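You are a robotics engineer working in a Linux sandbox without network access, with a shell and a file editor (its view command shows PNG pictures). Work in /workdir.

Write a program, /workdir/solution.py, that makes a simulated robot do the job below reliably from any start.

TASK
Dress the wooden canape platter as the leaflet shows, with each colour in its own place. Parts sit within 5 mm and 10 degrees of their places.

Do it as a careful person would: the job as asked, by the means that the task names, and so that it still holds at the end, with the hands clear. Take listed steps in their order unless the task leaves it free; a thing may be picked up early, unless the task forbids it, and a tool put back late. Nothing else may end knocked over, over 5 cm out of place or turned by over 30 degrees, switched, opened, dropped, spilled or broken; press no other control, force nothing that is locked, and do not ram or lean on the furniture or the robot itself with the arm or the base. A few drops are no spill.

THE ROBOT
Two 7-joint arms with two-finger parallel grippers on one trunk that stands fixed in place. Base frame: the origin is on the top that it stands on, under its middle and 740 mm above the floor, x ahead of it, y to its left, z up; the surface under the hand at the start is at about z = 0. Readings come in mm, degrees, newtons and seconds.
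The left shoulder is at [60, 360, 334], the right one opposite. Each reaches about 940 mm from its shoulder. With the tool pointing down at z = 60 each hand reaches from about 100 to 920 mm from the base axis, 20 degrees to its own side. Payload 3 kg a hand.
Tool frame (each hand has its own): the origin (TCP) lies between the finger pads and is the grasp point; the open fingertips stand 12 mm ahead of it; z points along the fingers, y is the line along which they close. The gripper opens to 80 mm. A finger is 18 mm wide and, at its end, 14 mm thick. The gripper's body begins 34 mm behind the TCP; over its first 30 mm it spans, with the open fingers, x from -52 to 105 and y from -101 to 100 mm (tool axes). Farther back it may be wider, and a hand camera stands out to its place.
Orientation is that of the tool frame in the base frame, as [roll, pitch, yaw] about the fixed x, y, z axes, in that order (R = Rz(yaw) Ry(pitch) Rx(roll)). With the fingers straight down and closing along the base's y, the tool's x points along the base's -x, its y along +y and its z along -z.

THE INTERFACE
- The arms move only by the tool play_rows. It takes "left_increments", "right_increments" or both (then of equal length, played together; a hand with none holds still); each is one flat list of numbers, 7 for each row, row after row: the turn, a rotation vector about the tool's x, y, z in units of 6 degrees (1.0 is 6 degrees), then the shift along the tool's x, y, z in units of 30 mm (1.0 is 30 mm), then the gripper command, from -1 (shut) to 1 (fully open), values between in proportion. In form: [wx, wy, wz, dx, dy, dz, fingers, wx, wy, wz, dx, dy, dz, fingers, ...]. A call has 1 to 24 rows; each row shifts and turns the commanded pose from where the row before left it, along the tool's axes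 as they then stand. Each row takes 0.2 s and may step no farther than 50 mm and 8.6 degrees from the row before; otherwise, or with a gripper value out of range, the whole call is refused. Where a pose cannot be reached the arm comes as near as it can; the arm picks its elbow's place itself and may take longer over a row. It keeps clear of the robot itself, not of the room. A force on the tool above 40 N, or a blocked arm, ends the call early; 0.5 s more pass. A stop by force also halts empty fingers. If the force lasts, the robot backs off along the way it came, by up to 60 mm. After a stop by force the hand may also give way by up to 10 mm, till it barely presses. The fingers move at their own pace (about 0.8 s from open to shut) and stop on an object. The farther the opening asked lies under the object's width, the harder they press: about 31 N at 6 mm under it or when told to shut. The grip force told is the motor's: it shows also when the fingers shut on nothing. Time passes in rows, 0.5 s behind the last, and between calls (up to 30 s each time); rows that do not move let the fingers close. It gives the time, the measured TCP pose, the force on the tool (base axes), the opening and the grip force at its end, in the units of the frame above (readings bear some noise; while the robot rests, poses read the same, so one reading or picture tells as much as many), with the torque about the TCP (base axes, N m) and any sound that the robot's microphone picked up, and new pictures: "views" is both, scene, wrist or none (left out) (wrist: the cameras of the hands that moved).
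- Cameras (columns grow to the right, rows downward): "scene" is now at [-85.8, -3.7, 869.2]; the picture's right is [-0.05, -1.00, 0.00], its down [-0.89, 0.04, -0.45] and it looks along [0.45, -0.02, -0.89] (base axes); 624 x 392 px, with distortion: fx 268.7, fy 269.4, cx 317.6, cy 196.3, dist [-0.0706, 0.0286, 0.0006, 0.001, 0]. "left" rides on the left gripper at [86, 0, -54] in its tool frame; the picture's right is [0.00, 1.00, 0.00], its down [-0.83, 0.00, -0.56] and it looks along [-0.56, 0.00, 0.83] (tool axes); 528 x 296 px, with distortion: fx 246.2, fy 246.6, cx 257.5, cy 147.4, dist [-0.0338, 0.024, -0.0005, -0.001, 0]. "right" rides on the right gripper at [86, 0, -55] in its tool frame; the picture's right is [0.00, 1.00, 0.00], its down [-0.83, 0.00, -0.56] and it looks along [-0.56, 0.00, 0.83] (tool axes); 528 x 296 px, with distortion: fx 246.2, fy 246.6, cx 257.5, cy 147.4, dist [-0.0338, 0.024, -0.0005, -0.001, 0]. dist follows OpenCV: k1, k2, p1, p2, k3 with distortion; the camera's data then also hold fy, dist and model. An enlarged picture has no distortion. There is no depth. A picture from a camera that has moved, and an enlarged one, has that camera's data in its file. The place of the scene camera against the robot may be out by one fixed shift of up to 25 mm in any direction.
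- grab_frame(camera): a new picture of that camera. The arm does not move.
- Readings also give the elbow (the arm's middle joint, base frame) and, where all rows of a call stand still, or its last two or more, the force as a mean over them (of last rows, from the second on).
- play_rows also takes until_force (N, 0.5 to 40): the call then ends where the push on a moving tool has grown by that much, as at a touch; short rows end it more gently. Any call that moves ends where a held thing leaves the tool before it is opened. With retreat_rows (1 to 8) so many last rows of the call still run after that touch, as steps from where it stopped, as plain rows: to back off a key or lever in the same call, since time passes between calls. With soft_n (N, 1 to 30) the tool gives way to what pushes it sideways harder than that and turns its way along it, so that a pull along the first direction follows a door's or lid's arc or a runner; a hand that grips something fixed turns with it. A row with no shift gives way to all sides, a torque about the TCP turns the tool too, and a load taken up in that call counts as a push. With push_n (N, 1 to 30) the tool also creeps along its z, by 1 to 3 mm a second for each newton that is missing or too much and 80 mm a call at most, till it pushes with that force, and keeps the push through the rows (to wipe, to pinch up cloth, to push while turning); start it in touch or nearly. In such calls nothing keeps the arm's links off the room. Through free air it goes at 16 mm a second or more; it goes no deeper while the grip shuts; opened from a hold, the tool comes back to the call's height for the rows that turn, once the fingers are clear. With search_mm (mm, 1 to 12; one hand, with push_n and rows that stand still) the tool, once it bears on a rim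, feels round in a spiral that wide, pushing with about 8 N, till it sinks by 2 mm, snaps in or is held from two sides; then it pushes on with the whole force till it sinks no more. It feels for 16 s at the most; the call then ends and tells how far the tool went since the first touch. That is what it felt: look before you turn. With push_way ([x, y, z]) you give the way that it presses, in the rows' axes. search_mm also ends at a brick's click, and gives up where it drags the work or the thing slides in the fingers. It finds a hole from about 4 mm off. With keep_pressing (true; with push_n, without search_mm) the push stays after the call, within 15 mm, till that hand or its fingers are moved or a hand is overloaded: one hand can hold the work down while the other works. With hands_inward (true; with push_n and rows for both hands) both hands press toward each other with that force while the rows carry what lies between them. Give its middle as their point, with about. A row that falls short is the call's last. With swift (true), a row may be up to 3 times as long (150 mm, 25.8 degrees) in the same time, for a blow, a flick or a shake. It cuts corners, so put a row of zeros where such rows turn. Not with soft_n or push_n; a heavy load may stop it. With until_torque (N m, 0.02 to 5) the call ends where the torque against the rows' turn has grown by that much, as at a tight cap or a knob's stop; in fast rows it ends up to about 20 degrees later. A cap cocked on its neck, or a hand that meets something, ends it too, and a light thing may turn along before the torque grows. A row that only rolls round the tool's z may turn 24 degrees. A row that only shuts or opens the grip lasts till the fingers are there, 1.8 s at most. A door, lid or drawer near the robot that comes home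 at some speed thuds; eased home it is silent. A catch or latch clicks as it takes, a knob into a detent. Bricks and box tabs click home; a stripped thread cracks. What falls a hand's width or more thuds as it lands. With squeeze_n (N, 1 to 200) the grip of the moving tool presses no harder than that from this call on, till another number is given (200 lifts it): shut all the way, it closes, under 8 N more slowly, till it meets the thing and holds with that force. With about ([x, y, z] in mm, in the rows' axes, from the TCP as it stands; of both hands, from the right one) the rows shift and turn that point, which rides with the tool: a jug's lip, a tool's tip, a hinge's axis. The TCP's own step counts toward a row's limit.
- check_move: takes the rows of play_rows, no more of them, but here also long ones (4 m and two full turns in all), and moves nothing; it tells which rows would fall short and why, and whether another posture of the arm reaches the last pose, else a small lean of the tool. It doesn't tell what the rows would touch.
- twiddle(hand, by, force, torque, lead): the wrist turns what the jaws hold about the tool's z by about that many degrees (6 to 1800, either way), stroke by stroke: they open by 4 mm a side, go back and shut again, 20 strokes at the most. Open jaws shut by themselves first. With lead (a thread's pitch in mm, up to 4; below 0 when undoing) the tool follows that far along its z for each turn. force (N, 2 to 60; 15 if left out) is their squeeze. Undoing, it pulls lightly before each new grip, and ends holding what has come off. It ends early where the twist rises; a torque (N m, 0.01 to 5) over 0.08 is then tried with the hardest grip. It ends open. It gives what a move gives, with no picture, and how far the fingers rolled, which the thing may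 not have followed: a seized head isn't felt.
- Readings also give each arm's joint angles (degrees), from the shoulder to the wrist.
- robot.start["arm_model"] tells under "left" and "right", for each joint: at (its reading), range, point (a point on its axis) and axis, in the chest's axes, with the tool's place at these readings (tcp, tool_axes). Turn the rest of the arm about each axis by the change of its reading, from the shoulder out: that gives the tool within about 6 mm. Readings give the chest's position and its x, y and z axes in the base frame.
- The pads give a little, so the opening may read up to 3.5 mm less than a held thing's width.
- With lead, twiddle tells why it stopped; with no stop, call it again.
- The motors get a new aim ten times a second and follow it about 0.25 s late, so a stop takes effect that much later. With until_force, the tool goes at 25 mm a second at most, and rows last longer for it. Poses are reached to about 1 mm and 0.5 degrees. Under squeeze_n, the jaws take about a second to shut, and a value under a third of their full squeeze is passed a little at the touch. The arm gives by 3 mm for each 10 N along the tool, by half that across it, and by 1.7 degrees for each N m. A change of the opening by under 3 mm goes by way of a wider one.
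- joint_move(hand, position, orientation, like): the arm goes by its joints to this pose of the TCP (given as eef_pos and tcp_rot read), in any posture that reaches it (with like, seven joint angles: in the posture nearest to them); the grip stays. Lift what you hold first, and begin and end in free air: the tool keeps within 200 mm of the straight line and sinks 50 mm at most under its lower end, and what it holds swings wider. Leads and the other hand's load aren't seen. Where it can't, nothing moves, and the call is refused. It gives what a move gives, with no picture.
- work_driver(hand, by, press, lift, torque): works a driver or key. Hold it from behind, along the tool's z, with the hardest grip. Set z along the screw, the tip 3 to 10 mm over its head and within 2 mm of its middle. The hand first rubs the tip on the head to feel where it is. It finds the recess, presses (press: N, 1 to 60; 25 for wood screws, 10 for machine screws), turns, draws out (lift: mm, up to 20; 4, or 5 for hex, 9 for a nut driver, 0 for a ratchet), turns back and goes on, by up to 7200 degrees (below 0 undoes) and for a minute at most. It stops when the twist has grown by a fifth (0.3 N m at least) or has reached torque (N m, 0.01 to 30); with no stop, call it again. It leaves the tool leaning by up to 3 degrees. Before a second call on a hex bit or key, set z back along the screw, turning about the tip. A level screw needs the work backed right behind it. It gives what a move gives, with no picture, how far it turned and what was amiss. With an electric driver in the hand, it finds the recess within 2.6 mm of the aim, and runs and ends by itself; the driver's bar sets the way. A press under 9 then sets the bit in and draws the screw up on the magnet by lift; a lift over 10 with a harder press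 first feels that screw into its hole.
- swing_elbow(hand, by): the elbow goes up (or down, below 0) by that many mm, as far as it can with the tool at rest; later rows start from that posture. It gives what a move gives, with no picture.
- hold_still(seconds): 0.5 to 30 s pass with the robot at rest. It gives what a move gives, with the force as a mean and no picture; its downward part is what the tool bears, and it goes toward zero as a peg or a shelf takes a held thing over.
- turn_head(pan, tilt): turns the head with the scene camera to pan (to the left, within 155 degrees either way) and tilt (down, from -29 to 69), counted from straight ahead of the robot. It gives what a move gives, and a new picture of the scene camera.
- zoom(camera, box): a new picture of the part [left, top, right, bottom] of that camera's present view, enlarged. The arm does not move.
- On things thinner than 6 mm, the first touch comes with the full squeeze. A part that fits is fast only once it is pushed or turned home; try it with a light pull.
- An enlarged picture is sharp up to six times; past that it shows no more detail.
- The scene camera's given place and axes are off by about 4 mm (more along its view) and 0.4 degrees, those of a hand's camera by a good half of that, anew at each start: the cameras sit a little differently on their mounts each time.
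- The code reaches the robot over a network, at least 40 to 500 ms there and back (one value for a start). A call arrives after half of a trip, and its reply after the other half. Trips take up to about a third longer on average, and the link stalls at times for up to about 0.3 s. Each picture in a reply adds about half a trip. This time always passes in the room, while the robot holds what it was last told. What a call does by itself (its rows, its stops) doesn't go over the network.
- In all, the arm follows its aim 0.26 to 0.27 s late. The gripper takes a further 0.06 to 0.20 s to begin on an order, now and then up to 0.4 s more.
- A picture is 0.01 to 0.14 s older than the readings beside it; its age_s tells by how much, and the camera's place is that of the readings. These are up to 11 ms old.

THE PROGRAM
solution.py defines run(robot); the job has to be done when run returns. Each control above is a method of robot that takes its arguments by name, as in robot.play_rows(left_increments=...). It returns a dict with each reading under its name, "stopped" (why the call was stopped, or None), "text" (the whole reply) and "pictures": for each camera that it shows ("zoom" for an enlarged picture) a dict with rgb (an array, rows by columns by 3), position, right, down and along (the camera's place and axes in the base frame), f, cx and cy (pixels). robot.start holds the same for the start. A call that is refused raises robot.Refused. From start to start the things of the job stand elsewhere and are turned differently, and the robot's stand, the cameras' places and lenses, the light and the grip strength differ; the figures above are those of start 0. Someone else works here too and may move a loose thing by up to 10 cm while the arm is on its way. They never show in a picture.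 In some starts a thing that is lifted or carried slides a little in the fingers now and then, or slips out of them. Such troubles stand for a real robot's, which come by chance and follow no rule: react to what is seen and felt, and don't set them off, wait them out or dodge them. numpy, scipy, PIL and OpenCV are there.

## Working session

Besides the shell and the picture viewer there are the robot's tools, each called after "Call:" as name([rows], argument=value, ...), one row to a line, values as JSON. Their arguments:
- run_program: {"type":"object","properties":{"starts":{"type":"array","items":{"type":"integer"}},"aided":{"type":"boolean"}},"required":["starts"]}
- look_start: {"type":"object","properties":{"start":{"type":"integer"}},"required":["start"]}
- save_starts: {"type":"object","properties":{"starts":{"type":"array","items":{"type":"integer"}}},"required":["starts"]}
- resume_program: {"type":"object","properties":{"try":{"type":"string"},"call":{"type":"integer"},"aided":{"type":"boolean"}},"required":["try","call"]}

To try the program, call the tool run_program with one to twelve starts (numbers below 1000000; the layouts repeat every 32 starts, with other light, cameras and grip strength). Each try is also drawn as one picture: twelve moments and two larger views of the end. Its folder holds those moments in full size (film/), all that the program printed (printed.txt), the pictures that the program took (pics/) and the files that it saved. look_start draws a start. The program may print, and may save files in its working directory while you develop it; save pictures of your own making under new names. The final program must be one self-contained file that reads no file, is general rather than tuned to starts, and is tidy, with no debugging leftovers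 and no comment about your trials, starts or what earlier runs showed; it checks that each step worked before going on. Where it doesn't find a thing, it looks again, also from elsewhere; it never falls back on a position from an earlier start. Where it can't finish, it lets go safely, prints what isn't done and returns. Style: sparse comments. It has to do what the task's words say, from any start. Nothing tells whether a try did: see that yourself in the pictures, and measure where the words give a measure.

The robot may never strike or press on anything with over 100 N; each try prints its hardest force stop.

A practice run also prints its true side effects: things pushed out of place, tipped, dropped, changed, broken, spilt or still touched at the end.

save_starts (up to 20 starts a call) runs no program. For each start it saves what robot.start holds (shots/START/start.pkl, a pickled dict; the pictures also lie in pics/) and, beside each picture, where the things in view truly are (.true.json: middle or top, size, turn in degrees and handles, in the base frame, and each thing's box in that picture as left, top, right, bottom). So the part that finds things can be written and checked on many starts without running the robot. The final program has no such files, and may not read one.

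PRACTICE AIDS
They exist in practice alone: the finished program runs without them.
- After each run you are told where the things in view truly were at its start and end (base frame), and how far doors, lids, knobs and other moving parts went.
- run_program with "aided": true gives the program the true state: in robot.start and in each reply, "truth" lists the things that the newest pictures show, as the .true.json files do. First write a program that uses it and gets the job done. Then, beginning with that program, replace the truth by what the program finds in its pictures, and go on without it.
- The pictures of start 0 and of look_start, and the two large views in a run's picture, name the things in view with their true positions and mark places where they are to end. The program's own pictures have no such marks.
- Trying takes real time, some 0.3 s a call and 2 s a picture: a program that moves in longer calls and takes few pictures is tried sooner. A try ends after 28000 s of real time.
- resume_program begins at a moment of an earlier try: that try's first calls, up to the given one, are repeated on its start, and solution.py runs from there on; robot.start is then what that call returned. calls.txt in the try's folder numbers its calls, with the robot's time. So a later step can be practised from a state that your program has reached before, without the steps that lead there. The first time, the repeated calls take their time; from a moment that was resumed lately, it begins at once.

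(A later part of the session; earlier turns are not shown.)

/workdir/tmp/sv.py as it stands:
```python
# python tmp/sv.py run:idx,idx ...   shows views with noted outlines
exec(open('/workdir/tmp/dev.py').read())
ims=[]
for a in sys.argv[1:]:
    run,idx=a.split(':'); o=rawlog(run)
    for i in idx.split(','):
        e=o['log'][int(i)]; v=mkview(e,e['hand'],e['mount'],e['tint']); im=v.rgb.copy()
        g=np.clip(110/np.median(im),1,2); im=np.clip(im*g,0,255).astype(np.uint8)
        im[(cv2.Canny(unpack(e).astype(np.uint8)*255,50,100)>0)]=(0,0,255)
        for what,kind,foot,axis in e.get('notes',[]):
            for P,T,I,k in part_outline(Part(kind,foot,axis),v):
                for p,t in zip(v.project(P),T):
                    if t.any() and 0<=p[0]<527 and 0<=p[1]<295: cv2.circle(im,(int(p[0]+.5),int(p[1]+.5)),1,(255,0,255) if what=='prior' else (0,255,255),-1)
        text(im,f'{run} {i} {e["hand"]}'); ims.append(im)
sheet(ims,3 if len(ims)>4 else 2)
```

Call:
run_program(starts=[97,98,99,103,105,106,110,111,112,113,114,119], aided=true)

```text
start 97: the program ran to its end; ended at 572 s after 179 calls; force stops 0; side effects: none; picture: runs/026_start97/film.png
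truly, at the start (base frame, mm): canape platter middle [390.0, 0.0, 24.0], turned -90.0 degrees; tart shell middle [255.0, 93.0, 8.0], turned 141.0 degrees; beetroot cup middle [221.0, -60.0, 11.0], turned 83.0 degrees; mozzarella pearl middle [118.0, -205.0, 11.0], turned 178.0 degrees; salmon cone middle [528.0, 75.0, 11.0], turned -168.0 degrees; tart shell middle [349.0, 304.0, 12.0], turned -56.0 degrees; cucumber cup middle [373.0, -385.0, 11.0], turned -6.0 degrees; cherry tomato middle [287.0, -115.0, 11.0], turned 42.0 degrees; avocado cone middle [526.0, 370.0, 11.0], turned -24.0 degrees; tart shell middle [98.0, 198.0, 8.0], turned 86.0 degrees; beetroot cup middle [192.0, -182.0, 11.0], turned -173.0 degrees; mozzarella pearl middle [488.0, -372.0, 11.0], turned -154.0 degrees; avocado cone middle [511.0, -27.0, 11.0], turned -27.0 degrees; tart shell middle [335.0, 393.0, 8.0], turned 34.0 degrees; cucumber cup middle [376.0, -232.0, 15.0], turned -173.0 degrees; cherry tomato middle [658.0, -226.0, 11.0], turned 72.0 degrees
truly, at the end (base frame, mm): canape platter middle [390.0, 0.0, 24.0], turned -90.0 degrees; tart shell middle [255.0, 93.0, 8.0], turned 141.0 degrees; beetroot cup middle [221.0, -60.0, 11.0], turned 83.0 degrees; mozzarella pearl middle [118.0, -205.0, 11.0], turned 178.0 degrees; salmon cone middle [434.0, 107.0, 67.0], turned -110.0 degrees; tart shell middle [349.0, 304.0, 12.0], turned -56.0 degrees; cucumber cup middle [373.0, -385.0, 11.0], turned -6.0 degrees; cherry tomato middle [287.0, -115.0, 11.0], turned 42.0 degrees; avocado cone middle [434.0, -37.0, 67.0], turned 106.0 degrees; tart shell middle [98.0, 198.0, 8.0], turned 86.0 degrees; beetroot cup middle [192.0, -182.0, 11.0], turned -173.0 degrees; mozzarella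 pearl middle [488.0, -372.0, 11.0], turned -154.0 degrees; avocado cone middle [433.0, 37.0, 67.0], turned 135.0 degrees; tart shell middle [335.0, 393.0, 8.0], turned 34.0 degrees; cucumber cup middle [376.0, -232.0, 15.0], turned -173.0 degrees; cherry tomato middle [658.0, -226.0, 11.0], turned 72.0 degrees
The platter is dressed.

start 98: the program ran to its end; ended at 608 s after 159 calls; force stops 0; side effects: none; picture: runs/026_start98/film.png
truly, at the start (base frame, mm): canape platter middle [390.0, -100.0, 24.0], turned -90.0 degrees; tart shell middle [326.0, 145.0, 12.0], turned -34.0 degrees; beetroot cup middle [580.0, -372.0, 11.0], turned 58.0 degrees; mozzarella pearl middle [175.0, -177.0, 11.0], turned 156.0 degrees; salmon cone middle [505.0, 47.0, 11.0], turned 90.0 degrees; tart shell middle [166.0, -70.0, 8.0], turned 113.0 degrees; cucumber cup middle [492.0, -508.0, 11.0], turned -53.0 degrees; cherry tomato middle [509.0, -103.0, 11.0], turned -2.0 degrees; avocado cone middle [365.0, 318.0, 11.0], turned -23.0 degrees; tart shell middle [614.0, 182.0, 8.0], turned 171.0 degrees; beetroot cup middle [258.0, -106.0, 11.0], turned -17.0 degrees; mozzarella pearl middle [300.0, -495.0, 11.0], turned 33.0 degrees; avocado cone middle [505.0, -45.0, 11.0], turned 95.0 degrees; tart shell middle [511.0, 267.0, 8.0], turned 93.0 degrees; cucumber cup middle [529.0, -183.0, 11.0], turned -131.0 degrees; cherry tomato middle [545.0, -234.0, 11.0], turned -95.0 degrees
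truly, at the end (base frame, mm): canape platter middle [390.0, -100.0, 24.0], turned -90.0 degrees; tart shell middle [326.0, 145.0, 12.0], turned -34.0 degrees; beetroot cup middle [580.0, -372.0, 11.0], turned 58.0 degrees; mozzarella pearl middle [175.0, -177.0, 11.0], turned 156.0 degrees; salmon cone middle [434.0, 8.0, 67.0], turned -157.0 degrees; tart shell middle [166.0, -70.0, 8.0], turned 113.0 degrees; cucumber cup middle [492.0, -508.0, 11.0], turned -53.0 degrees; cherry tomato middle [509.0, -103.0, 11.0], turned -2.0 degrees; avocado cone middle [434.0, -136.0, 67.0], turned -135.0 degrees; tart shell middle [614.0, 182.0, 8.0], turned 171.0 degrees; beetroot cup middle [258.0, -106.0, 11.0], turned -17.0 degrees; mozzarella pearl middle [300.0, -495.0, 11.0], turned 33.0 degrees; avocado cone middle [434.0, -64.0, 67.0], turned -95.0 degrees; tart shell middle [511.0, 267.0, 8.0], turned 93.0 degrees; cucumber cup middle [529.0, -183.0, 11.0], turned -131.0 degrees; cherry tomato middle [545.0, -234.0, 11.0], turned -95.0 degrees
joint_move was refused: it found no way there; nothing moved
The platter is dressed.

start 99: the program ran to its end; ended at 685 s after 189 calls; force stops 0; side effects: none; picture: runs/026_start99/film.png
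truly, at the start (base frame, mm): canape platter middle [390.0, 50.0, 24.0], turned -90.0 degrees; tart shell middle [414.0, 452.0, 8.0], turned -90.0 degrees; beetroot cup middle [165.0, 11.0, 11.0], turned 123.0 degrees; mozzarella pearl middle [212.0, -67.0, 11.0], turned 106.0 degrees; salmon cone middle [612.0, 326.0, 11.0], turned 10.0 degrees; tart shell middle [121.0, 118.0, 8.0], turned 1.0 degrees; cucumber cup middle [454.0, -364.0, 11.0], turned 100.0 degrees; cherry tomato middle [222.0, -337.0, 11.0], turned 7.0 degrees; avocado cone middle [277.0, 158.0, 11.0], turned -116.0 degrees; tart shell middle [357.0, 363.0, 12.0], turned 124.0 degrees; beetroot cup middle [285.0, 58.0, 11.0], turned 103.0 degrees; mozzarella pearl middle [385.0, -363.0, 11.0], turned -76.0 degrees; avocado cone middle [507.0, 414.0, 11.0], turned 56.0 degrees; tart shell middle [212.0, 81.0, 8.0], turned 79.0 degrees; cucumber cup middle [280.0, -90.0, 11.0], turned 23.0 degrees; cherry tomato middle [228.0, 20.0, 11.0], turned 36.0 degrees
truly, at the end (base frame, mm): canape platter middle [384.0, 50.0, 24.0], turned -93.0 degrees; tart shell middle [414.0, 452.0, 8.0], turned -90.0 degrees; beetroot cup middle [165.0, 11.0, 11.0], turned 123.0 degrees; mozzarella pearl middle [212.0, -67.0, 11.0], turned 106.0 degrees; salmon cone middle [435.0, 156.0, 67.0], turned -146.0 degrees; tart shell middle [121.0, 118.0, 8.0], turned 1.0 degrees; cucumber cup middle [454.0, -364.0, 11.0], turned 100.0 degrees; cherry tomato middle [222.0, -337.0, 11.0], turned 7.0 degrees; avocado cone middle [431.0, 84.0, 67.0], turned -140.0 degrees; tart shell middle [357.0, 363.0, 12.0], turned 124.0 degrees; beetroot cup middle [285.0, 58.0, 11.0], turned 103.0 degrees; mozzarella pearl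 middle [385.0, -363.0, 11.0], turned -76.0 degrees; avocado cone middle [426.0, 11.0, 67.0], turned -115.0 degrees; tart shell middle [212.0, 81.0, 8.0], turned 79.0 degrees; cucumber cup middle [280.0, -90.0, 11.0], turned 23.0 degrees; cherry tomato middle [228.0, 20.0, 11.0], turned 36.0 degrees
the salmon slipped out of the fingers
The platter is dressed.

start 103: the program ran to its end; ended at 1538 s after 490 calls; force stops 0; side effects: none; picture: runs/026_start103/film.png
truly, at the start (base frame, mm): canape platter middle [368.0, -78.0, 24.0], turned 150.0 degrees; tart shell middle [493.0, 318.0, 8.0], turned 145.0 degrees; beetroot cup middle [450.0, -256.0, 15.0], turned -11.0 degrees; mozzarella pearl middle [381.0, -471.0, 11.0], turned -20.0 degrees; salmon cone middle [387.0, 105.0, 11.0], turned -67.0 degrees; tart shell middle [321.0, 178.0, 12.0], turned 105.0 degrees; cucumber cup middle [495.0, -439.0, 11.0], turned -119.0 degrees; avocado cone middle [590.0, 276.0, 11.0], turned -158.0 degrees; tart shell middle [236.0, 306.0, 12.0], turned -45.0 degrees; beetroot cup middle [619.0, -290.0, 11.0], turned -145.0 degrees; mozzarella pearl middle [404.0, -416.0, 11.0], turned 126.0 degrees; avocado cone middle [468.0, 113.0, 11.0], turned -52.0 degrees; tart shell middle [321.0, 291.0, 12.0], turned 145.0 degrees; cucumber cup middle [142.0, -233.0, 11.0], turned 134.0 degrees; cherry tomato middle [480.0, -340.0, 15.0], turned 90.0 degrees; salmon cone middle [463.0, 168.0, 49.0], turned 90.0 degrees
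truly, at the end (base frame, mm): canape platter middle [368.0, -78.0, 24.0], turned 150.0 degrees; tart shell middle [289.0, 2.0, 23.0], turned 40.0 degrees; beetroot cup middle [476.0, -107.0, 30.0], turned -13.0 degrees; mozzarella pearl middle [353.0, -33.0, 47.0], turned 77.0 degrees; salmon cone middle [439.0, -171.0, 67.0], turned -124.0 degrees; tart shell middle [475.0, -108.0, 23.0], turned 70.0 degrees; cucumber cup middle [290.0, 3.0, 30.0], turned -27.0 degrees; cherry tomato middle [289.0, 4.0, 47.0], turned -83.0 degrees; avocado cone middle [315.0, -97.0, 67.0], turned -26.0 degrees; tart shell middle [352.0, -34.0, 23.0], turned -36.0 degrees; beetroot cup middle [353.0, -34.0, 30.0], turned -109.0 degrees; mozzarella pearl middle [477.0, -108.0, 47.0], turned 159.0 degrees; avocado cone middle [376.0, -134.0, 67.0], turned -24.0 degrees; tart shell middle [414.0, -72.0, 23.0], turned 114.0 degrees; cucumber cup middle [414.0, -71.0, 30.0], turned 145.0 degrees; cherry tomato middle [414.0, -71.0, 47.0], turned 130.0 degrees
the fingers do not get down to the tart
joint_move was refused: it found no way there; nothing moved
joint_move was refused: it found no way there; nothing moved
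joint_move was refused: it found no way there; nothing moved
joint_move was refused: it found no way there; nothing moved
joint_move was refused: it found no way there; nothing moved
joint_move was refused: it found no way there; nothing moved
joint_move was refused: it found no way there; nothing moved
joint_move was refused: it found no way there; nothing moved
The platter is dressed.

start 105: the program ran to its end; ended at 571 s after 160 calls; force stops 0; side effects: none; picture: runs/026_start105/film.png
truly, at the start (base frame, mm): canape platter middle [399.0, -101.0, 24.0], turned -88.0 degrees; tart shell middle [361.0, 222.0, 12.0], turned -20.0 degrees; beetroot cup middle [270.0, -508.0, 11.0], turned -91.0 degrees; mozzarella pearl middle [203.0, -53.0, 11.0], turned -171.0 degrees; salmon cone middle [278.0, -38.0, 11.0], turned 170.0 degrees; tart shell middle [277.0, 133.0, 12.0], turned 107.0 degrees; cucumber cup middle [527.0, -206.0, 11.0], turned -10.0 degrees; cherry tomato middle [193.0, -158.0, 11.0], turned -178.0 degrees; avocado cone middle [538.0, 54.0, 11.0], turned 177.0 degrees; tart shell middle [133.0, 213.0, 8.0], turned -69.0 degrees; beetroot cup middle [543.0, -477.0, 11.0], turned 73.0 degrees; mozzarella pearl middle [632.0, -422.0, 11.0], turned -45.0 degrees; avocado cone middle [601.0, 268.0, 11.0], turned 165.0 degrees; tart shell middle [357.0, 133.0, 12.0], turned 141.0 degrees; cucumber cup middle [375.0, -339.0, 15.0], turned 175.0 degrees; cherry tomato middle [643.0, -356.0, 11.0], turned 147.0 degrees
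truly, at the end (base frame, mm): canape platter middle [399.0, -101.0, 24.0], turned -88.0 degrees; tart shell middle [361.0, 222.0, 12.0], turned -20.0 degrees; beetroot cup middle [270.0, -508.0, 11.0], turned -91.0 degrees; mozzarella pearl middle [203.0, -53.0, 11.0], turned -171.0 degrees; salmon cone middle [438.0, 9.0, 67.0], turned -131.0 degrees; tart shell middle [277.0, 133.0, 12.0], turned 107.0 degrees; cucumber cup middle [527.0, -206.0, 11.0], turned -10.0 degrees; cherry tomato middle [193.0, -158.0, 11.0], turned -178.0 degrees; avocado cone middle [444.0, -135.0, 67.0], turned -47.0 degrees; tart shell middle [133.0, 213.0, 8.0], turned -69.0 degrees; beetroot cup middle [543.0, -477.0, 11.0], turned 73.0 degrees; mozzarella pearl middle [632.0, -422.0, 11.0], turned -45.0 degrees; avocado cone middle [441.0, -63.0, 67.0], turned 167.0 degrees; tart shell middle [357.0, 133.0, 12.0], turned 141.0 degrees; cucumber cup middle [375.0, -339.0, 15.0], turned 175.0 degrees; cherry tomato middle [643.0, -356.0, 11.0], turned 147.0 degrees
the avocado was not caught
The platter is dressed.

start 106: the program ran to its end; ended at 964 s after 231 calls; force stops 1, the hardest at 40 N; side effects: none; picture: runs/026_start106/film.png
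truly, at the start (base frame, mm): canape platter middle [386.0, 7.0, 24.0], turned -90.0 degrees; tart shell middle [247.0, 95.0, 8.0], turned -123.0 degrees; beetroot cup middle [283.0, -307.0, 15.0], turned 41.0 degrees; mozzarella pearl middle [373.0, -431.0, 11.0], turned -28.0 degrees; salmon cone middle [648.0, 280.0, 11.0], turned 134.0 degrees; tart shell middle [149.0, 215.0, 8.0], turned 29.0 degrees; cucumber cup middle [253.0, -104.0, 11.0], turned -98.0 degrees; cherry tomato middle [185.0, -202.0, 11.0], turned 15.0 degrees; avocado cone middle [550.0, 382.0, 11.0], turned 163.0 degrees; tart shell middle [437.0, 373.0, 8.0], turned -2.0 degrees; beetroot cup middle [239.0, 5.0, 11.0], turned -158.0 degrees; mozzarella pearl middle [368.0, -374.0, 11.0], turned 23.0 degrees; avocado cone middle [547.0, 180.0, 11.0], turned -46.0 degrees; tart shell middle [515.0, 68.0, 8.0], turned -98.0 degrees; cucumber cup middle [335.0, -203.0, 15.0], turned 40.0 degrees; cherry tomato middle [458.0, -414.0, 11.0], turned 82.0 degrees
truly, at the end (base frame, mm): canape platter middle [386.0, 7.0, 24.0], turned -90.0 degrees; tart shell middle [247.0, 95.0, 8.0], turned -123.0 degrees; beetroot cup middle [283.0, -307.0, 15.0], turned 41.0 degrees; mozzarella pearl middle [373.0, -431.0, 11.0], turned -28.0 degrees; salmon cone middle [430.0, -101.0, 67.0], turned -101.0 degrees; tart shell middle [149.0, 215.0, 8.0], turned 29.0 degrees; cucumber cup middle [253.0, -104.0, 11.0], turned -98.0 degrees; cherry tomato middle [185.0, -202.0, 11.0], turned 15.0 degrees; avocado cone middle [431.0, 43.0, 67.0], turned -130.0 degrees; tart shell middle [437.0, 373.0, 8.0], turned -2.0 degrees; beetroot cup middle [239.0, 5.0, 11.0], turned -158.0 degrees; mozzarella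 pearl middle [368.0, -374.0, 11.0], turned 23.0 degrees; avocado cone middle [430.0, -28.0, 67.0], turned -78.0 degrees; tart shell middle [515.0, 68.0, 8.0], turned -98.0 degrees; cucumber cup middle [335.0, -203.0, 15.0], turned 40.0 degrees; cherry tomato middle [458.0, -414.0, 11.0], turned 82.0 degrees
the fingers do not get down to the avocado
the fingers do not get down to the avocado
the fingers do not get down to the avocado
the fingers do not get down to the avocado
the fingers do not get down to the avocado
the fingers do not get down to the avocado
the fingers do not get down to the avocado
stopped (left hand): the force on the tool passed its limit at 40 N (the readings are from after the stop); the commanded pose is now the measured one
The platter is dressed.

start 110: the program ran to its end; ended at 1536 s after 323 calls; force stops 2, the hardest at 40 N; side effects: none; picture: runs/026_start110/film.png
truly, at the start (base frame, mm): canape platter middle [290.0, -600.0, 24.0], turned -90.0 degrees; tart shell middle [279.0, -294.0, 12.0], turned -88.0 degrees; beetroot cup middle [36.0, -895.0, 11.0], turned -2.0 degrees; mozzarella pearl middle [146.0, -634.0, 11.0], turned -93.0 degrees; salmon cone middle [101.0, -186.0, 11.0], turned -33.0 degrees; tart shell middle [137.0, -491.0, 8.0], turned -167.0 degrees; cucumber cup middle [394.0, -509.0, 11.0], turned 2.0 degrees; cherry tomato middle [41.0, -740.0, 11.0], turned 118.0 degrees; avocado cone middle [405.0, -453.0, 11.0], turned 85.0 degrees; tart shell middle [425.0, -236.0, 8.0], turned -149.0 degrees; beetroot cup middle [175.0, -683.0, 11.0], turned 127.0 degrees; mozzarella pearl middle [290.0, -986.0, 11.0], turned 120.0 degrees; avocado cone middle [419.0, -578.0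, 11.0], turned 49.0 degrees; tart shell middle [198.0, -405.0, 12.0], turned 85.0 degrees; cucumber cup middle [430.0, -743.0, 11.0], turned -7.0 degrees; cherry tomato middle [-8.0, -677.0, 11.0], turned 65.0 degrees
truly, at the end (base frame, mm): canape platter middle [290.0, -595.0, 24.0], turned -91.0 degrees; tart shell middle [279.0, -294.0, 12.0], turned -88.0 degrees; mozzarella pearl middle [146.0, -634.0, 11.0], turned -93.0 degrees; salmon cone middle [332.0, -704.0, 67.0], turned -133.0 degrees; tart shell middle [137.0, -491.0, 8.0], turned -167.0 degrees; cucumber cup middle [394.0, -509.0, 11.0], turned 2.0 degrees; avocado cone middle [255.0, -764.0, 11.0], turned -115.0 degrees; tart shell middle [425.0, -236.0, 8.0], turned -149.0 degrees; beetroot cup middle [175.0, -683.0, 11.0], turned 127.0 degrees; mozzarella pearl middle [290.0, -986.0, 11.0], turned 120.0 degrees; avocado cone middle [334.0, -560.0, 67.0], turned 176.0 degrees; tart shell middle [198.0, -405.0, 12.0], turned 85.0 degrees; cucumber cup middle [430.0, -743.0, 11.0], turned -7.0 degrees; salmon cone middle [335.0, -488.0, 67.0], turned -136.0 degrees
the avocado was not caught
the salmon slipped out of the fingers
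stopped (right hand): the force on the tool passed its limit at 40 N (the readings are from after the stop); the commanded pose is now the measured one
the avocado slipped out of the fingers
the fingers do not get down to the avocado
the fingers do not get down to the avocado
the fingers do not get down to the avocado
the avocado was not caught
the fingers do not get down to the avocado
the fingers do not get down to the avocado
the fingers do not get down to the avocado
the fingers do not get down to the avocado
the fingers do not get down to the avocado
the fingers do not get down to the avocado
the fingers do not get down to the avocado
Giving up: the avocado cannot be put in its place
Not done: the platter lacks avocado.

start 111: the program ran to its end; ended at 748 s after 209 calls; force stops 0; side effects: none; picture: runs/026_start111/film.png
truly, at the start (base frame, mm): canape platter middle [390.0, 0.0, 24.0], turned -90.0 degrees; tart shell middle [231.0, 135.0, 8.0], turned 73.0 degrees; beetroot cup middle [587.0, -354.0, 11.0], turned -107.0 degrees; mozzarella pearl middle [326.0, -415.0, 11.0], turned -140.0 degrees; salmon cone middle [514.0, 157.0, 11.0], turned -111.0 degrees; tart shell middle [198.0, -44.0, 8.0], turned -165.0 degrees; cucumber cup middle [282.0, 61.0, 11.0], turned 126.0 degrees; cherry tomato middle [614.0, -261.0, 11.0], turned 60.0 degrees; avocado cone middle [505.0, 63.0, 11.0], turned 148.0 degrees; tart shell middle [231.0, 245.0, 12.0], turned -87.0 degrees; beetroot cup middle [358.0, -289.0, 15.0], turned -46.0 degrees; mozzarella pearl middle [532.0, -78.0, 11.0], turned -105.0 degrees; avocado cone middle [681.0, 300.0, 11.0], turned -170.0 degrees; tart shell middle [607.0, 300.0, 8.0], turned 158.0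 degrees; cucumber cup middle [172.0, -209.0, 11.0], turned -20.0 degrees; cherry tomato middle [531.0, -23.0, 11.0], turned -89.0 degrees
truly, at the end (base frame, mm): canape platter middle [390.0, 0.0, 24.0], turned -90.0 degrees; tart shell middle [231.0, 135.0, 8.0], turned 73.0 degrees; beetroot cup middle [587.0, -354.0, 11.0], turned -107.0 degrees; mozzarella pearl middle [326.0, -415.0, 11.0], turned -140.0 degrees; salmon cone middle [434.0, 108.0, 67.0], turned -118.0 degrees; tart shell middle [198.0, -44.0, 8.0], turned -165.0 degrees; cucumber cup middle [282.0, 61.0, 11.0], turned 126.0 degrees; cherry tomato middle [614.0, -261.0, 11.0], turned 60.0 degrees; avocado cone middle [434.0, 36.0, 67.0], turned -112.0 degrees; tart shell middle [230.0, 245.0, 12.0], turned -87.0 degrees; beetroot cup middle [358.0, -289.0, 15.0], turned -46.0 degrees; mozzarella pearl middle [532.0, -78.0, 11.0], turned -105.0 degrees; avocado cone middle [434.0, -36.0, 67.0], turned -148.0 degrees; tart shell middle [607.0, 300.0, 8.0], turned 158.0 degrees; cucumber cup middle [172.0, -209.0, 11.0], turned -20.0 degrees; cherry tomato middle [531.0, -23.0, 11.0], turned -89.0 degrees
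the fingers do not get down to the salmon
the fingers do not get down to the salmon
the fingers do not get down to the salmon
the salmon is no longer where it was
The platter is dressed.

start 112: the program ran to its end; ended at 979 s after 238 calls; force stops 0; side effects: none; picture: runs/026_start112/film.png
truly, at the start (base frame, mm): canape platter middle [390.0, -100.0, 24.0], turned -90.0 degrees; tart shell middle [105.0, -3.0, 8.0], turned -117.0 degrees; beetroot cup middle [338.0, -386.0, 15.0], turned 112.0 degrees; mozzarella pearl middle [268.0, -101.0, 11.0], turned -37.0 degrees; salmon cone middle [656.0, 120.0, 11.0], turned 173.0 degrees; tart shell middle [420.0, 298.0, 8.0], turned 174.0 degrees; cucumber cup middle [512.0, -67.0, 11.0], turned -66.0 degrees; cherry tomato middle [283.0, -194.0, 11.0], turned 33.0 degrees; avocado cone middle [553.0, 248.0, 11.0], turned 92.0 degrees; tart shell middle [285.0, 232.0, 12.0], turned 23.0 degrees; beetroot cup middle [399.0, -462.0, 11.0], turned 115.0 degrees; mozzarella pearl middle [516.0, -129.0, 11.0], turned -151.0 degrees; avocado cone middle [438.0, 221.0, 16.0], turned 114.0 degrees; tart shell middle [244.0, -34.0, 8.0], turned -75.0 degrees; cucumber cup middle [189.0, -211.0, 11.0], turned -22.0 degrees; cherry tomato middle [505.0, -220.0, 11.0], turned 176.0 degrees
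truly, at the end (base frame, mm): canape platter middle [390.0, -100.0, 24.0], turned -90.0 degrees; tart shell middle [105.0, -3.0, 8.0], turned -117.0 degrees; beetroot cup middle [338.0, -386.0, 15.0], turned 112.0 degrees; mozzarella pearl middle [268.0, -101.0, 11.0], turned -37.0 degrees; salmon cone middle [433.0, -208.0, 67.0], turned -1.0 degrees; tart shell middle [420.0, 298.0, 8.0], turned 174.0 degrees; cucumber cup middle [512.0, -67.0, 11.0], turned -66.0 degrees; cherry tomato middle [283.0, -194.0, 11.0], turned 33.0 degrees; avocado cone middle [435.0, -64.0, 67.0], turned -151.0 degrees; tart shell middle [285.0, 232.0, 12.0], turned 23.0 degrees; beetroot cup middle [399.0, -462.0, 11.0], turned 115.0 degrees; mozzarella pearl middle [516.0, -129.0, 11.0], turned -151.0 degrees; avocado cone middle [434.0, -135.0, 67.0], turned 77.0 degrees; tart shell middle [244.0, -34.0, 8.0], turned -75.0 degrees; cucumber cup middle [189.0, -211.0, 11.0], turned -22.0 degrees; cherry tomato middle [505.0, -220.0, 11.0], turned 176.0 degrees
the fingers do not get down to the avocado
the fingers do not get down to the avocado
the fingers do not get down to the avocado
the fingers do not get down to the avocado
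the fingers do not get down to the avocado
The platter is dressed.

start 113: the program ran to its end; ended at 530 s after 167 calls; force stops 0; side effects: none; picture: runs/026_start113/film.png
truly, at the start (base frame, mm): canape platter middle [335.0, 7.0, 24.0], turned -180.0 degrees; tart shell middle [162.0, 261.0, 8.0], turned -179.0 degrees; beetroot cup middle [168.0, -282.0, 11.0], turned 14.0 degrees; mozzarella pearl middle [580.0, -292.0, 11.0], turned 5.0 degrees; salmon cone middle [552.0, 31.0, 11.0], turned -38.0 degrees; tart shell middle [277.0, 180.0, 12.0], turned 106.0 degrees; cucumber cup middle [363.0, -161.0, 11.0], turned 115.0 degrees; cherry tomato middle [460.0, -455.0, 11.0], turned 28.0 degrees; avocado cone middle [613.0, 361.0, 11.0], turned -36.0 degrees; tart shell middle [604.0, 206.0, 8.0], turned 175.0 degrees; beetroot cup middle [414.0, -218.0, 11.0], turned -125.0 degrees; mozzarella pearl middle [178.0, -212.0, 11.0], turned -2.0 degrees; avocado cone middle [527.0, 111.0, 11.0], turned 100.0 degrees; tart shell middle [357.0, 179.0, 12.0], turned 140.0 degrees; cucumber cup middle [261.0, -164.0, 11.0], turned 89.0 degrees; cherry tomato middle [287.0, -114.0, 11.0], turned 126.0 degrees
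truly, at the end (base frame, mm): canape platter middle [335.0, 7.0, 24.0], turned -180.0 degrees; tart shell middle [162.0, 261.0, 8.0], turned -179.0 degrees; beetroot cup middle [168.0, -282.0, 11.0], turned 14.0 degrees; mozzarella pearl middle [580.0, -292.0, 11.0], turned 5.0 degrees; salmon cone middle [227.0, -38.0, 67.0], turned -31.0 degrees; tart shell middle [277.0, 180.0, 12.0], turned 106.0 degrees; cucumber cup middle [363.0, -161.0, 11.0], turned 115.0 degrees; cherry tomato middle [460.0, -455.0, 11.0], turned 28.0 degrees; avocado cone middle [372.0, -36.0, 67.0], turned -164.0 degrees; tart shell middle [604.0, 206.0, 8.0], turned 175.0 degrees; beetroot cup middle [414.0, -218.0, 11.0], turned -125.0 degrees; mozzarella pearl middle [178.0, -212.0, 11.0], turned -2.0 degrees; avocado cone middle [300.0, -37.0, 67.0], turned 32.0 degrees; tart shell middle [357.0, 179.0, 12.0], turned 140.0 degrees; cucumber cup middle [261.0, -164.0, 11.0], turned 89.0 degrees; cherry tomato middle [287.0, -114.0, 11.0], turned 126.0 degrees
the avocado slipped out of the fingers
The platter is dressed.

start 114: the program ran to its end; ended at 823 s after 219 calls; force stops 0; side effects: none; picture: runs/026_start114/film.png
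truly, at the start (base frame, mm): canape platter middle [390.0, 0.0, 24.0], turned -103.0 degrees; tart shell middle [583.0, 354.0, 8.0], turned 174.0 degrees; beetroot cup middle [117.0, -160.0, 11.0], turned 80.0 degrees; mozzarella pearl middle [531.0, -373.0, 11.0], turned 62.0 degrees; salmon cone middle [685.0, 309.0, 11.0], turned -5.0 degrees; tart shell middle [82.0, 201.0, 8.0], turned -129.0 degrees; cucumber cup middle [257.0, -132.0, 11.0], turned 5.0 degrees; cherry tomato middle [97.0, -220.0, 11.0], turned -73.0 degrees; avocado cone middle [534.0, 105.0, 11.0], turned 0.0 degrees; tart shell middle [330.0, 341.0, 12.0], turned -44.0 degrees; beetroot cup middle [390.0, -237.0, 15.0], turned -94.0 degrees; mozzarella pearl middle [165.0, 56.0, 11.0], turned 135.0 degrees; avocado cone middle [467.0, 349.0, 11.0], turned 126.0 degrees; tart shell middle [188.0, 132.0, 8.0], turned 94.0 degrees; cucumber cup middle [349.0, -379.0, 11.0], turned -6.0 degrees; cherry tomato middle [480.0, -290.0, 15.0], turned 90.0 degrees
truly, at the end (base frame, mm): canape platter middle [390.0, 0.0, 24.0], turned -103.0 degrees; tart shell middle [583.0, 354.0, 8.0], turned 174.0 degrees; beetroot cup middle [117.0, -160.0, 11.0], turned 80.0 degrees; mozzarella pearl middle [531.0, -373.0, 11.0], turned 62.0 degrees; salmon cone middle [410.0, -116.0, 67.0], turned -127.0 degrees; tart shell middle [82.0, 201.0, 8.0], turned -129.0 degrees; cucumber cup middle [257.0, -132.0, 11.0], turned 5.0 degrees; cherry tomato middle [97.0, -220.0, 11.0], turned -73.0 degrees; avocado cone middle [425.0, -45.0, 67.0], turned -119.0 degrees; tart shell middle [330.0, 341.0, 12.0], turned -44.0 degrees; beetroot cup middle [390.0, -237.0, 15.0], turned -94.0 degrees; mozzarella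 pearl middle [165.0, 56.0, 11.0], turned 135.0 degrees; avocado cone middle [441.0, 25.0, 67.0], turned -112.0 degrees; tart shell middle [188.0, 132.0, 8.0], turned 94.0 degrees; cucumber cup middle [349.0, -379.0, 11.0], turned -6.0 degrees; cherry tomato middle [480.0, -290.0, 15.0], turned 90.0 degrees
the salmon has gone from its place
the avocado has gone from its place
the salmon does not go into its place
The platter is dressed.

start 119: the program ran to its end; ended at 737 s after 202 calls; force stops 0; side effects: none; picture: runs/026_start119/film.png
truly, at the start (base frame, mm): canape platter middle [378.0, -94.0, 24.0], turned -96.0 degrees; tart shell middle [114.0, 34.0, 8.0], turned 73.0 degrees; beetroot cup middle [462.0, -512.0, 11.0], turned 71.0 degrees; mozzarella pearl middle [186.0, -214.0, 11.0], turned 0.0 degrees; salmon cone middle [667.0, 221.0, 11.0], turned -155.0 degrees; tart shell middle [175.0, -82.0, 8.0], turned 7.0 degrees; cucumber cup middle [562.0, -448.0, 11.0], turned -59.0 degrees; cherry tomato middle [102.0, -250.0, 11.0], turned 104.0 degrees; avocado cone middle [479.0, 222.0, 11.0], turned -97.0 degrees; tart shell middle [151.0, 245.0, 8.0], turned 102.0 degrees; beetroot cup middle [256.0, -80.0, 11.0], turned 167.0 degrees; mozzarella pearl middle [307.0, -510.0, 11.0], turned 123.0 degrees; avocado cone middle [342.0, 297.0, 16.0], turned -158.0 degrees; tart shell middle [513.0, -52.0, 8.0], turned 98.0 degrees; cucumber cup middle [513.0, -122.0, 11.0], turned 129.0 degrees; cherry tomato middle [249.0, -175.0, 11.0], turned -174.0 degrees
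truly, at the end (base frame, mm): canape platter middle [378.0, -94.0, 24.0], turned -96.0 degrees; tart shell middle [114.0, 34.0, 8.0], turned 73.0 degrees; beetroot cup middle [462.0, -512.0, 11.0], turned 71.0 degrees; mozzarella pearl middle [186.0, -214.0, 11.0], turned 0.0 degrees; salmon cone middle [434.0, 8.0, 67.0], turned -55.0 degrees; tart shell middle [175.0, -82.0, 8.0], turned 7.0 degrees; cucumber cup middle [562.0, -448.0, 11.0], turned -59.0 degrees; cherry tomato middle [102.0, -250.0, 11.0], turned 104.0 degrees; avocado cone middle [425.0, -63.0, 67.0], turned -121.0 degrees; tart shell middle [151.0, 245.0, 8.0], turned 102.0 degrees; beetroot cup middle [256.0, -80.0, 11.0], turned 167.0 degrees; mozzarella pearl middle [307.0, -510.0, 11.0], turned 123.0 degrees; avocado cone middle [417.0, -135.0, 67.0], turned -115.0 degrees; tart shell middle [513.0, -52.0, 8.0], turned 98.0 degrees; cucumber cup middle [513.0, -122.0, 11.0], turned 129.0 degrees; cherry tomato middle [249.0, -175.0, 11.0], turned -174.0 degrees
the fingers do not get down to the avocado
the salmon does not go into its place
The platter is dressed.
```

```bash
cd /workdir; python tmp/an.py 026_start110 | cut -c1-150 | head -90
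```

```text
v3 platter [289.5 -600.7 -90.1] 0.77 6.259220056868563
v8 plan avocado right [405.5 -454.5 12.3] ((51.8), False, ([7, 32, -95]), 36)
v9 STOP play_rows (right hand): the force on the tool passed its limit at 40 N (the readings 
v9 PRINT the avocado was not caught
v10 plan salmon right [5.7 -499.8 11.6] ((23.2), False, ([-33, 70, -63]), 56)
v11 STOP play_rows (right hand): the held thing left the tool; the commanded pose is now the m
v11 PRINT the salmon slipped out of the fingers
v11 STOP play_rows (right hand): the held thing left the tool; the commanded pose is now the m
v11 posture right [-5 0 -29 137 12 86 -29] [-3 32 -29 27 11 -31 -27]
v11 STOP joint_move (right hand): the force on the tool passed its limit at 40 N (the readings
v11 PRINT stopped (right hand): the force on the tool passed its limit at 40 N (the readings are from after the stop); the commanded pose is now the m
v17 plan avocado right [407.4 -444.7 11.1] ((50.5), False, ([-19, 32, -93]), 46)
v18 aside [515.6 -980.1 25.5]
v18 STOP joint_move (right hand): the held thing left the tool; the commanded pose is now the 
v18 PRINT the avocado slipped out of the fingers
v21 lowered [-0.6 -0.5 6.7] True
v21 PRINT the fingers do not get down to the avocado
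v23 lowered [-0.4 -0.8 7.3] True
v23 PRINT the fingers do not get down to the avocado
v24 plan salmon left [100.2 -186.8 11.5] ((18.7), False, ([-22, -19, -96]), 55)
v25 aside [552 -248.3 17.9]
v40 plan avocado right [257.6 -771.6 12.1] ((24.3), False, ([5, 10, -99]), 59)
v41 lowered [0.6 -0.6 6.3] True
v41 PRINT the fingers do not get down to the avocado
v42 plan avocado right [257.8 -769.1 12.2] ((24.8), False, ([-10, -10, -99]), 59)
v43 PRINT the avocado was not caught
v45 plan avocado right [253.4 -764.3 12.8] ((22.1), False, ([-52, 20, -83]), 42)
v46 lowered [1.5 1.3 9.4] True
v46 PRINT the fingers do not get down to the avocado
v47 plan avocado right [253.9 -764.4 12.5] ((23.6), False, ([-40, -16, -90]), 47)
v48 lowered [-0.1 1 6.8] True
v48 PRINT the fingers do not get down to the avocado
v49 plan avocado right [253.9 -764.6 12.6] ((23.8), False, ([-20, -2, -98]), 47)
v50 lowered [-1.6 0.2 7.6] True
v50 PRINT the fingers do not get down to the avocado
v51 plan avocado right [254.2 -764.6 12.5] ((25.1), False, ([-10, -12, -99]), 65)
v52 lowered [0.8 -0 8.3] True
v52 PRINT the fingers do not get down to the avocado
v53 plan avocado right [253.5 -764.1 12.8] ((24.7), False, ([2, 13, -99]), 47)
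v54 lowered [-0.6 0.9 11.2] True
v54 PRINT the fingers do not get down to the avocado
v55 plan avocado right [254.1 -762.5 12.7] ((26.4), False, ([22, 29, -93]), 65)
v56 lowered [0.2 0.4 4.3] True
v56 PRINT the fingers do not get down to the avocado
v57 plan avocado right [253.7 -762.9 12.8] ((64.2), False, ([-19, -1, -98]), 47)
v58 lowered [-0.2 -0.1 14] True
v58 PRINT the fingers do not get down to the avocado
v58 PRINT Giving up: the avocado cannot be put in its place
v58 PRINT Not done: the platter lacks avocado.
v58 real 3427 cpu 986 MB 137
```

```bash
cd /workdir; python tmp/an.py 026_start106 | cut -c1-150 | head -60; grep -h REFUSED runs/026_start*/log.txt | cut -c1-200; tail -qn1 runs/026_start*/log.txt
```

```text
v3 platter [385.8 8 -90.2] 0.82 3.839319513588757
v6 plan avocado right [548.1 180.1 11.3] ((61.0), False, ([28, 33, -90]), 50)
v7 lowered [1.9 -0.8 12.3] True
v7 PRINT the fingers do not get down to the avocado
v8 plan avocado right [547.1 179.5 10.9] ((61.9), False, ([17, 19, -97]), 55)
v9 lowered [0.6 -0.1 23] True
v9 PRINT the fingers do not get down to the avocado
v18 plan avocado left [547.7 181.2 11.6] ((64.0), False, ([-0, -5, -100]), 65)
v19 lowered [-0.6 0.4 27.7] True
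v19 PRINT the fingers do not get down to the avocado
v20 plan avocado left [546.9 179.4 11.4] ((65.5), False, ([25, 4, -97]), 65)
v21 lowered [0.6 -0 27.7] True
v21 PRINT the fingers do not get down to the avocado
v22 plan avocado left [547.5 181.1 11.6] ((64.3), False, ([34, 33, -88]), 55)
v23 lowered [-0.1 0.1 24.7] True
v23 PRINT the fingers do not get down to the avocado
v28 plan avocado left [547.6 181 11.4] ((65.6), False, ([-11, 2, -99]), 80)
v29 lowered [-0.3 0 23.3] True
v29 PRINT the fingers do not get down to the avocado
v30 plan avocado left [546 180.9 11.4] ((66.2), False, ([15, 0, -99]), 73)
v31 lowered [-0 -0.5 28.1] True
v31 PRINT the fingers do not get down to the avocado
v32 plan avocado left [547.6 181.4 11.4] ((68.3), False, ([15, 1, -99]), 65)
v33 aside [654.6 400.3 17]
v35 posture left [2 -9 17 96 -24 63 -117] [-5 27 -0 10 -21 -17 27]
v35 STOP joint_move (left hand): the force on the tool passed its limit at 40 N (the readings 
v35 PRINT stopped (left hand): the force on the tool passed its limit at 40 N (the readings are from after the stop); the commanded pose is now the me
v35 aside [645.4 372.1 18.8]
v39 PRINT The platter is dressed.
v39 real 2645 cpu 561 MB 135
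[808s v63] REFUSED joint_move w [  8.  -0.  -8. 154.  -0.  75.   0.] [ -1.   4. -16. 168.  13.  64.   1.] [ 183. -367.   86.]
[858s v64] REFUSED joint_move w [ 10.  -2.  -5. 155.  -2.  74.   9.] [ -2.   4. -15. 168.  13.  64.   1.] [ 183. -367.   86.]
[907s v65] REFUSED joint_move w [ 10.  -1.  -6. 155.  -1.  74.   7.] [ -4.   4. -13. 168.  13.  64.   1.] [ 183. -367.   86.]
[955s v66] REFUSED joint_move w [ 11.  -3.  -4. 156.  -2.  73.  11.] [ -2.   4. -14. 168.  13.  64.   1.] [ 183. -368.   86.]
[1000s v67] REFUSED joint_move w [  7.  -0.  -8. 154.   0.  75.  -2.] [ -2.   4. -15. 168.  13.  64.   1.] [ 183. -367.   86.]
[1047s v68] REFUSED joint_move w [  6.  -1. -10. 155.   1.  75.  -6.] [ -2.   4. -15. 168.  13.  64.   1.] [ 183. -367.   86.]
[1089s v69] REFUSED joint_move w [ 10.  -1.  -5. 155.  -1.  74.   8.] [ -8.   4.  -9. 168.  12.  64.   1.] [ 183. -368.   86.]
[1133s v70] REFUSED joint_move w [  7.   0.  -8. 154.   0.  75.  -1.] [ -4.   4. -13. 168.  13.  64.   1.] [ 183. -367.   86.]
[442s v21] REFUSED joint_move w [ 60.  31.  11. 108.  -8.  24.   8.] [ 77.  40.  -4. 104.   2.  19.  99.] [263. 311.  87.]
[1538s v94] real 3143 cpu 754 MB 160
[571s v29] real 1628 cpu 233 MB 136
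[964s v39] real 2645 cpu 561 MB 135
[1536s v58] real 3427 cpu 986 MB 137
[748s v37] real 2220 cpu 377 MB 134
[978s v41] real 2772 cpu 622 MB 135
[530s v28] real 1664 cpu 253 MB 134
[823s v35] real 2455 cpu 443 MB 136
[737s v33] real 2295 cpu 391 MB 135
[572s v31] real 1642 cpu 237 MB 135
[608s v27] real 2178 cpu 385 MB 135
[685s v33] real 2260 cpu 390 MB 135
```

```bash
cd /workdir; python tmp/an.py 026_start106 32 37 all | cut -c1-220; echo; python tmp/an.py 026_start110 8 18 all | cut -c1-220; head -3 runs/026_start106/calls.txt; python tmp/sv.py 026_start106:6,8,32,33,34,35 026_start110:8,9,10,11,17,18
```

```text
v32 plan avocado left [547.6 181.4 11.4] ((68.3), False, ([15, 1, -99]), 65)
v33 hover avocado left [546.5 180.2 11.2] tilt 79.3 yaw -138.8 s 0.73 err [-0.5 0.2 0.2] T 80 yaw -46.0 
v33 lowered [0.1 -0.8 0.3] True
v33 shut 17.2
v33 aside [654.6 400.3 17]
v33 lowered [0.1 0.4 1.8] True
v34 plan avocado left [635.8 386.7 11.8] ((5.1), True, ([39, 28, -88]), 55)
v35 hover avocado left [637.2 387.6 11.7] tilt 78.8 yaw -141.7 s 0.98 err [0.2 0.6 0.7] T 80 yaw -49.0 
v35 lowered [-0.2 0.2 0.6] False
v35 shut 29.6
v35 posture left [2 -9 17 96 -24 63 -117] [-5 27 -0 10 -21 -17 27]
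v35 STOP joint_move (left hand): the force on the tool passed its limit at 40 N (the readings 
v35 PRINT stopped (left hand): the force on the tool passed its limit at 40 N (the readings are from after the stop); the commanded pose is now the measured one
v35 aside [645.4 372.1 18.8]
v35 lowered [0.4 -0.6 2.2] True
v36 plan avocado left [648.1 383.3 11.3] ((3.2), True, ([13, 48, -87]), 55)
v37 hover avocado left [648.1 383.1 11.2] tilt 79.9 yaw -101.9 s 0.98 err [0.1 0.1 0.2] T 80 yaw -9.0 
v37 lowered [-0.9 -0.3 -0] False
v37 shut 30.3

v8 plan avocado right [405.5 -454.5 12.3] ((51.8), False, ([7, 32, -95]), 36)
v9 hover avocado right [403.6 -453.6 10.5] tilt 77.8 yaw -3.5 s 0.63 err [-1.4 -0.6 -0.5] T 80 yaw 85.0 
v9 lowered [0.5 -0.1 2] True
v9 STOP play_rows (right hand): the force on the tool passed its limit at 40 N (the readings 
v9 shut 0.2
v9 PRINT the avocado was not caught
v10 plan salmon right [5.7 -499.8 11.6] ((23.2), False, ([-33, 70, -63]), 56)
v11 hover salmon right [5.6 -500.5 11.8] tilt 79.2 yaw -31.9 s 0.92 
v11 lowered [-0.2 -0.4 1] True
v11 shut 31.6
v11 STOP play_rows (right hand): the held thing left the tool; the commanded pose is now the m
v11 PRINT the salmon slipped out of the fingers
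v11 STOP play_rows (right hand): the held thing left the tool; the commanded pose is now the m
v11 posture right [-5 0 -29 137 12 86 -29] [-3 32 -29 27 11 -31 -27]
v11 STOP joint_move (right hand): the force on the tool passed its limit at 40 N (the readings
v11 PRINT stopped (right hand): the force on the tool passed its limit at 40 N (the readings are from after the stop); the commanded pose is now the measured one
v12 plan avocado right [417.8 -577.2 11.8] ((5.4), True, ([-23, 50, -84]), 51)
v13 hover avocado right [418.3 -578.2 11.5] tilt 78.9 yaw -38.3 s 0.98 err [-0.7 -0.2 0.5] T 80 yaw 49.0 
v13 lowered [1.1 0.1 1.8] True
v13 shut 24.3
v14 held avocado right [333.2 -564.3 131.7] tilt 0.1 yaw 125.9 s 0.96 err [1.2 -1.3 -0.3] T 1 yaw 176.0 | sh [-0.1 0 0.1] prior err [1.3 -1.5 -0.3] open 24.3 s0 0.96
v14 lowered [0.5 0 1.2] False
v15 placed avocado right [334.8 -565.1 66.9] tilt 0.0 yaw -153.6 s 0.84 err [0.8 -1.1 -0.1] T 0 yaw 177.0 | off [1.3 -0.3 -0.1]
v17 plan avocado right [407.4 -444.7 11.1] ((50.5), False, ([-19, 32, -93]), 46)
v18 hover avocado right [407.8 -444.4 11] tilt 78.2 yaw -8.7 s 0.96 err [-1.2 -0.4 0] T 80 yaw 79.0 
v18 lowered [-0.6 -0 1] True
v18 shut 28.5
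v18 aside [515.6 -980.1 25.5]
v18 STOP joint_move (right hand): the held thing left the tool; the commanded pose is now the 
v18 PRINT the avocado slipped out of the fingers
1 3.0 s play_rows
2 5.1 s joint_move
3 6.7 s play_rows
```

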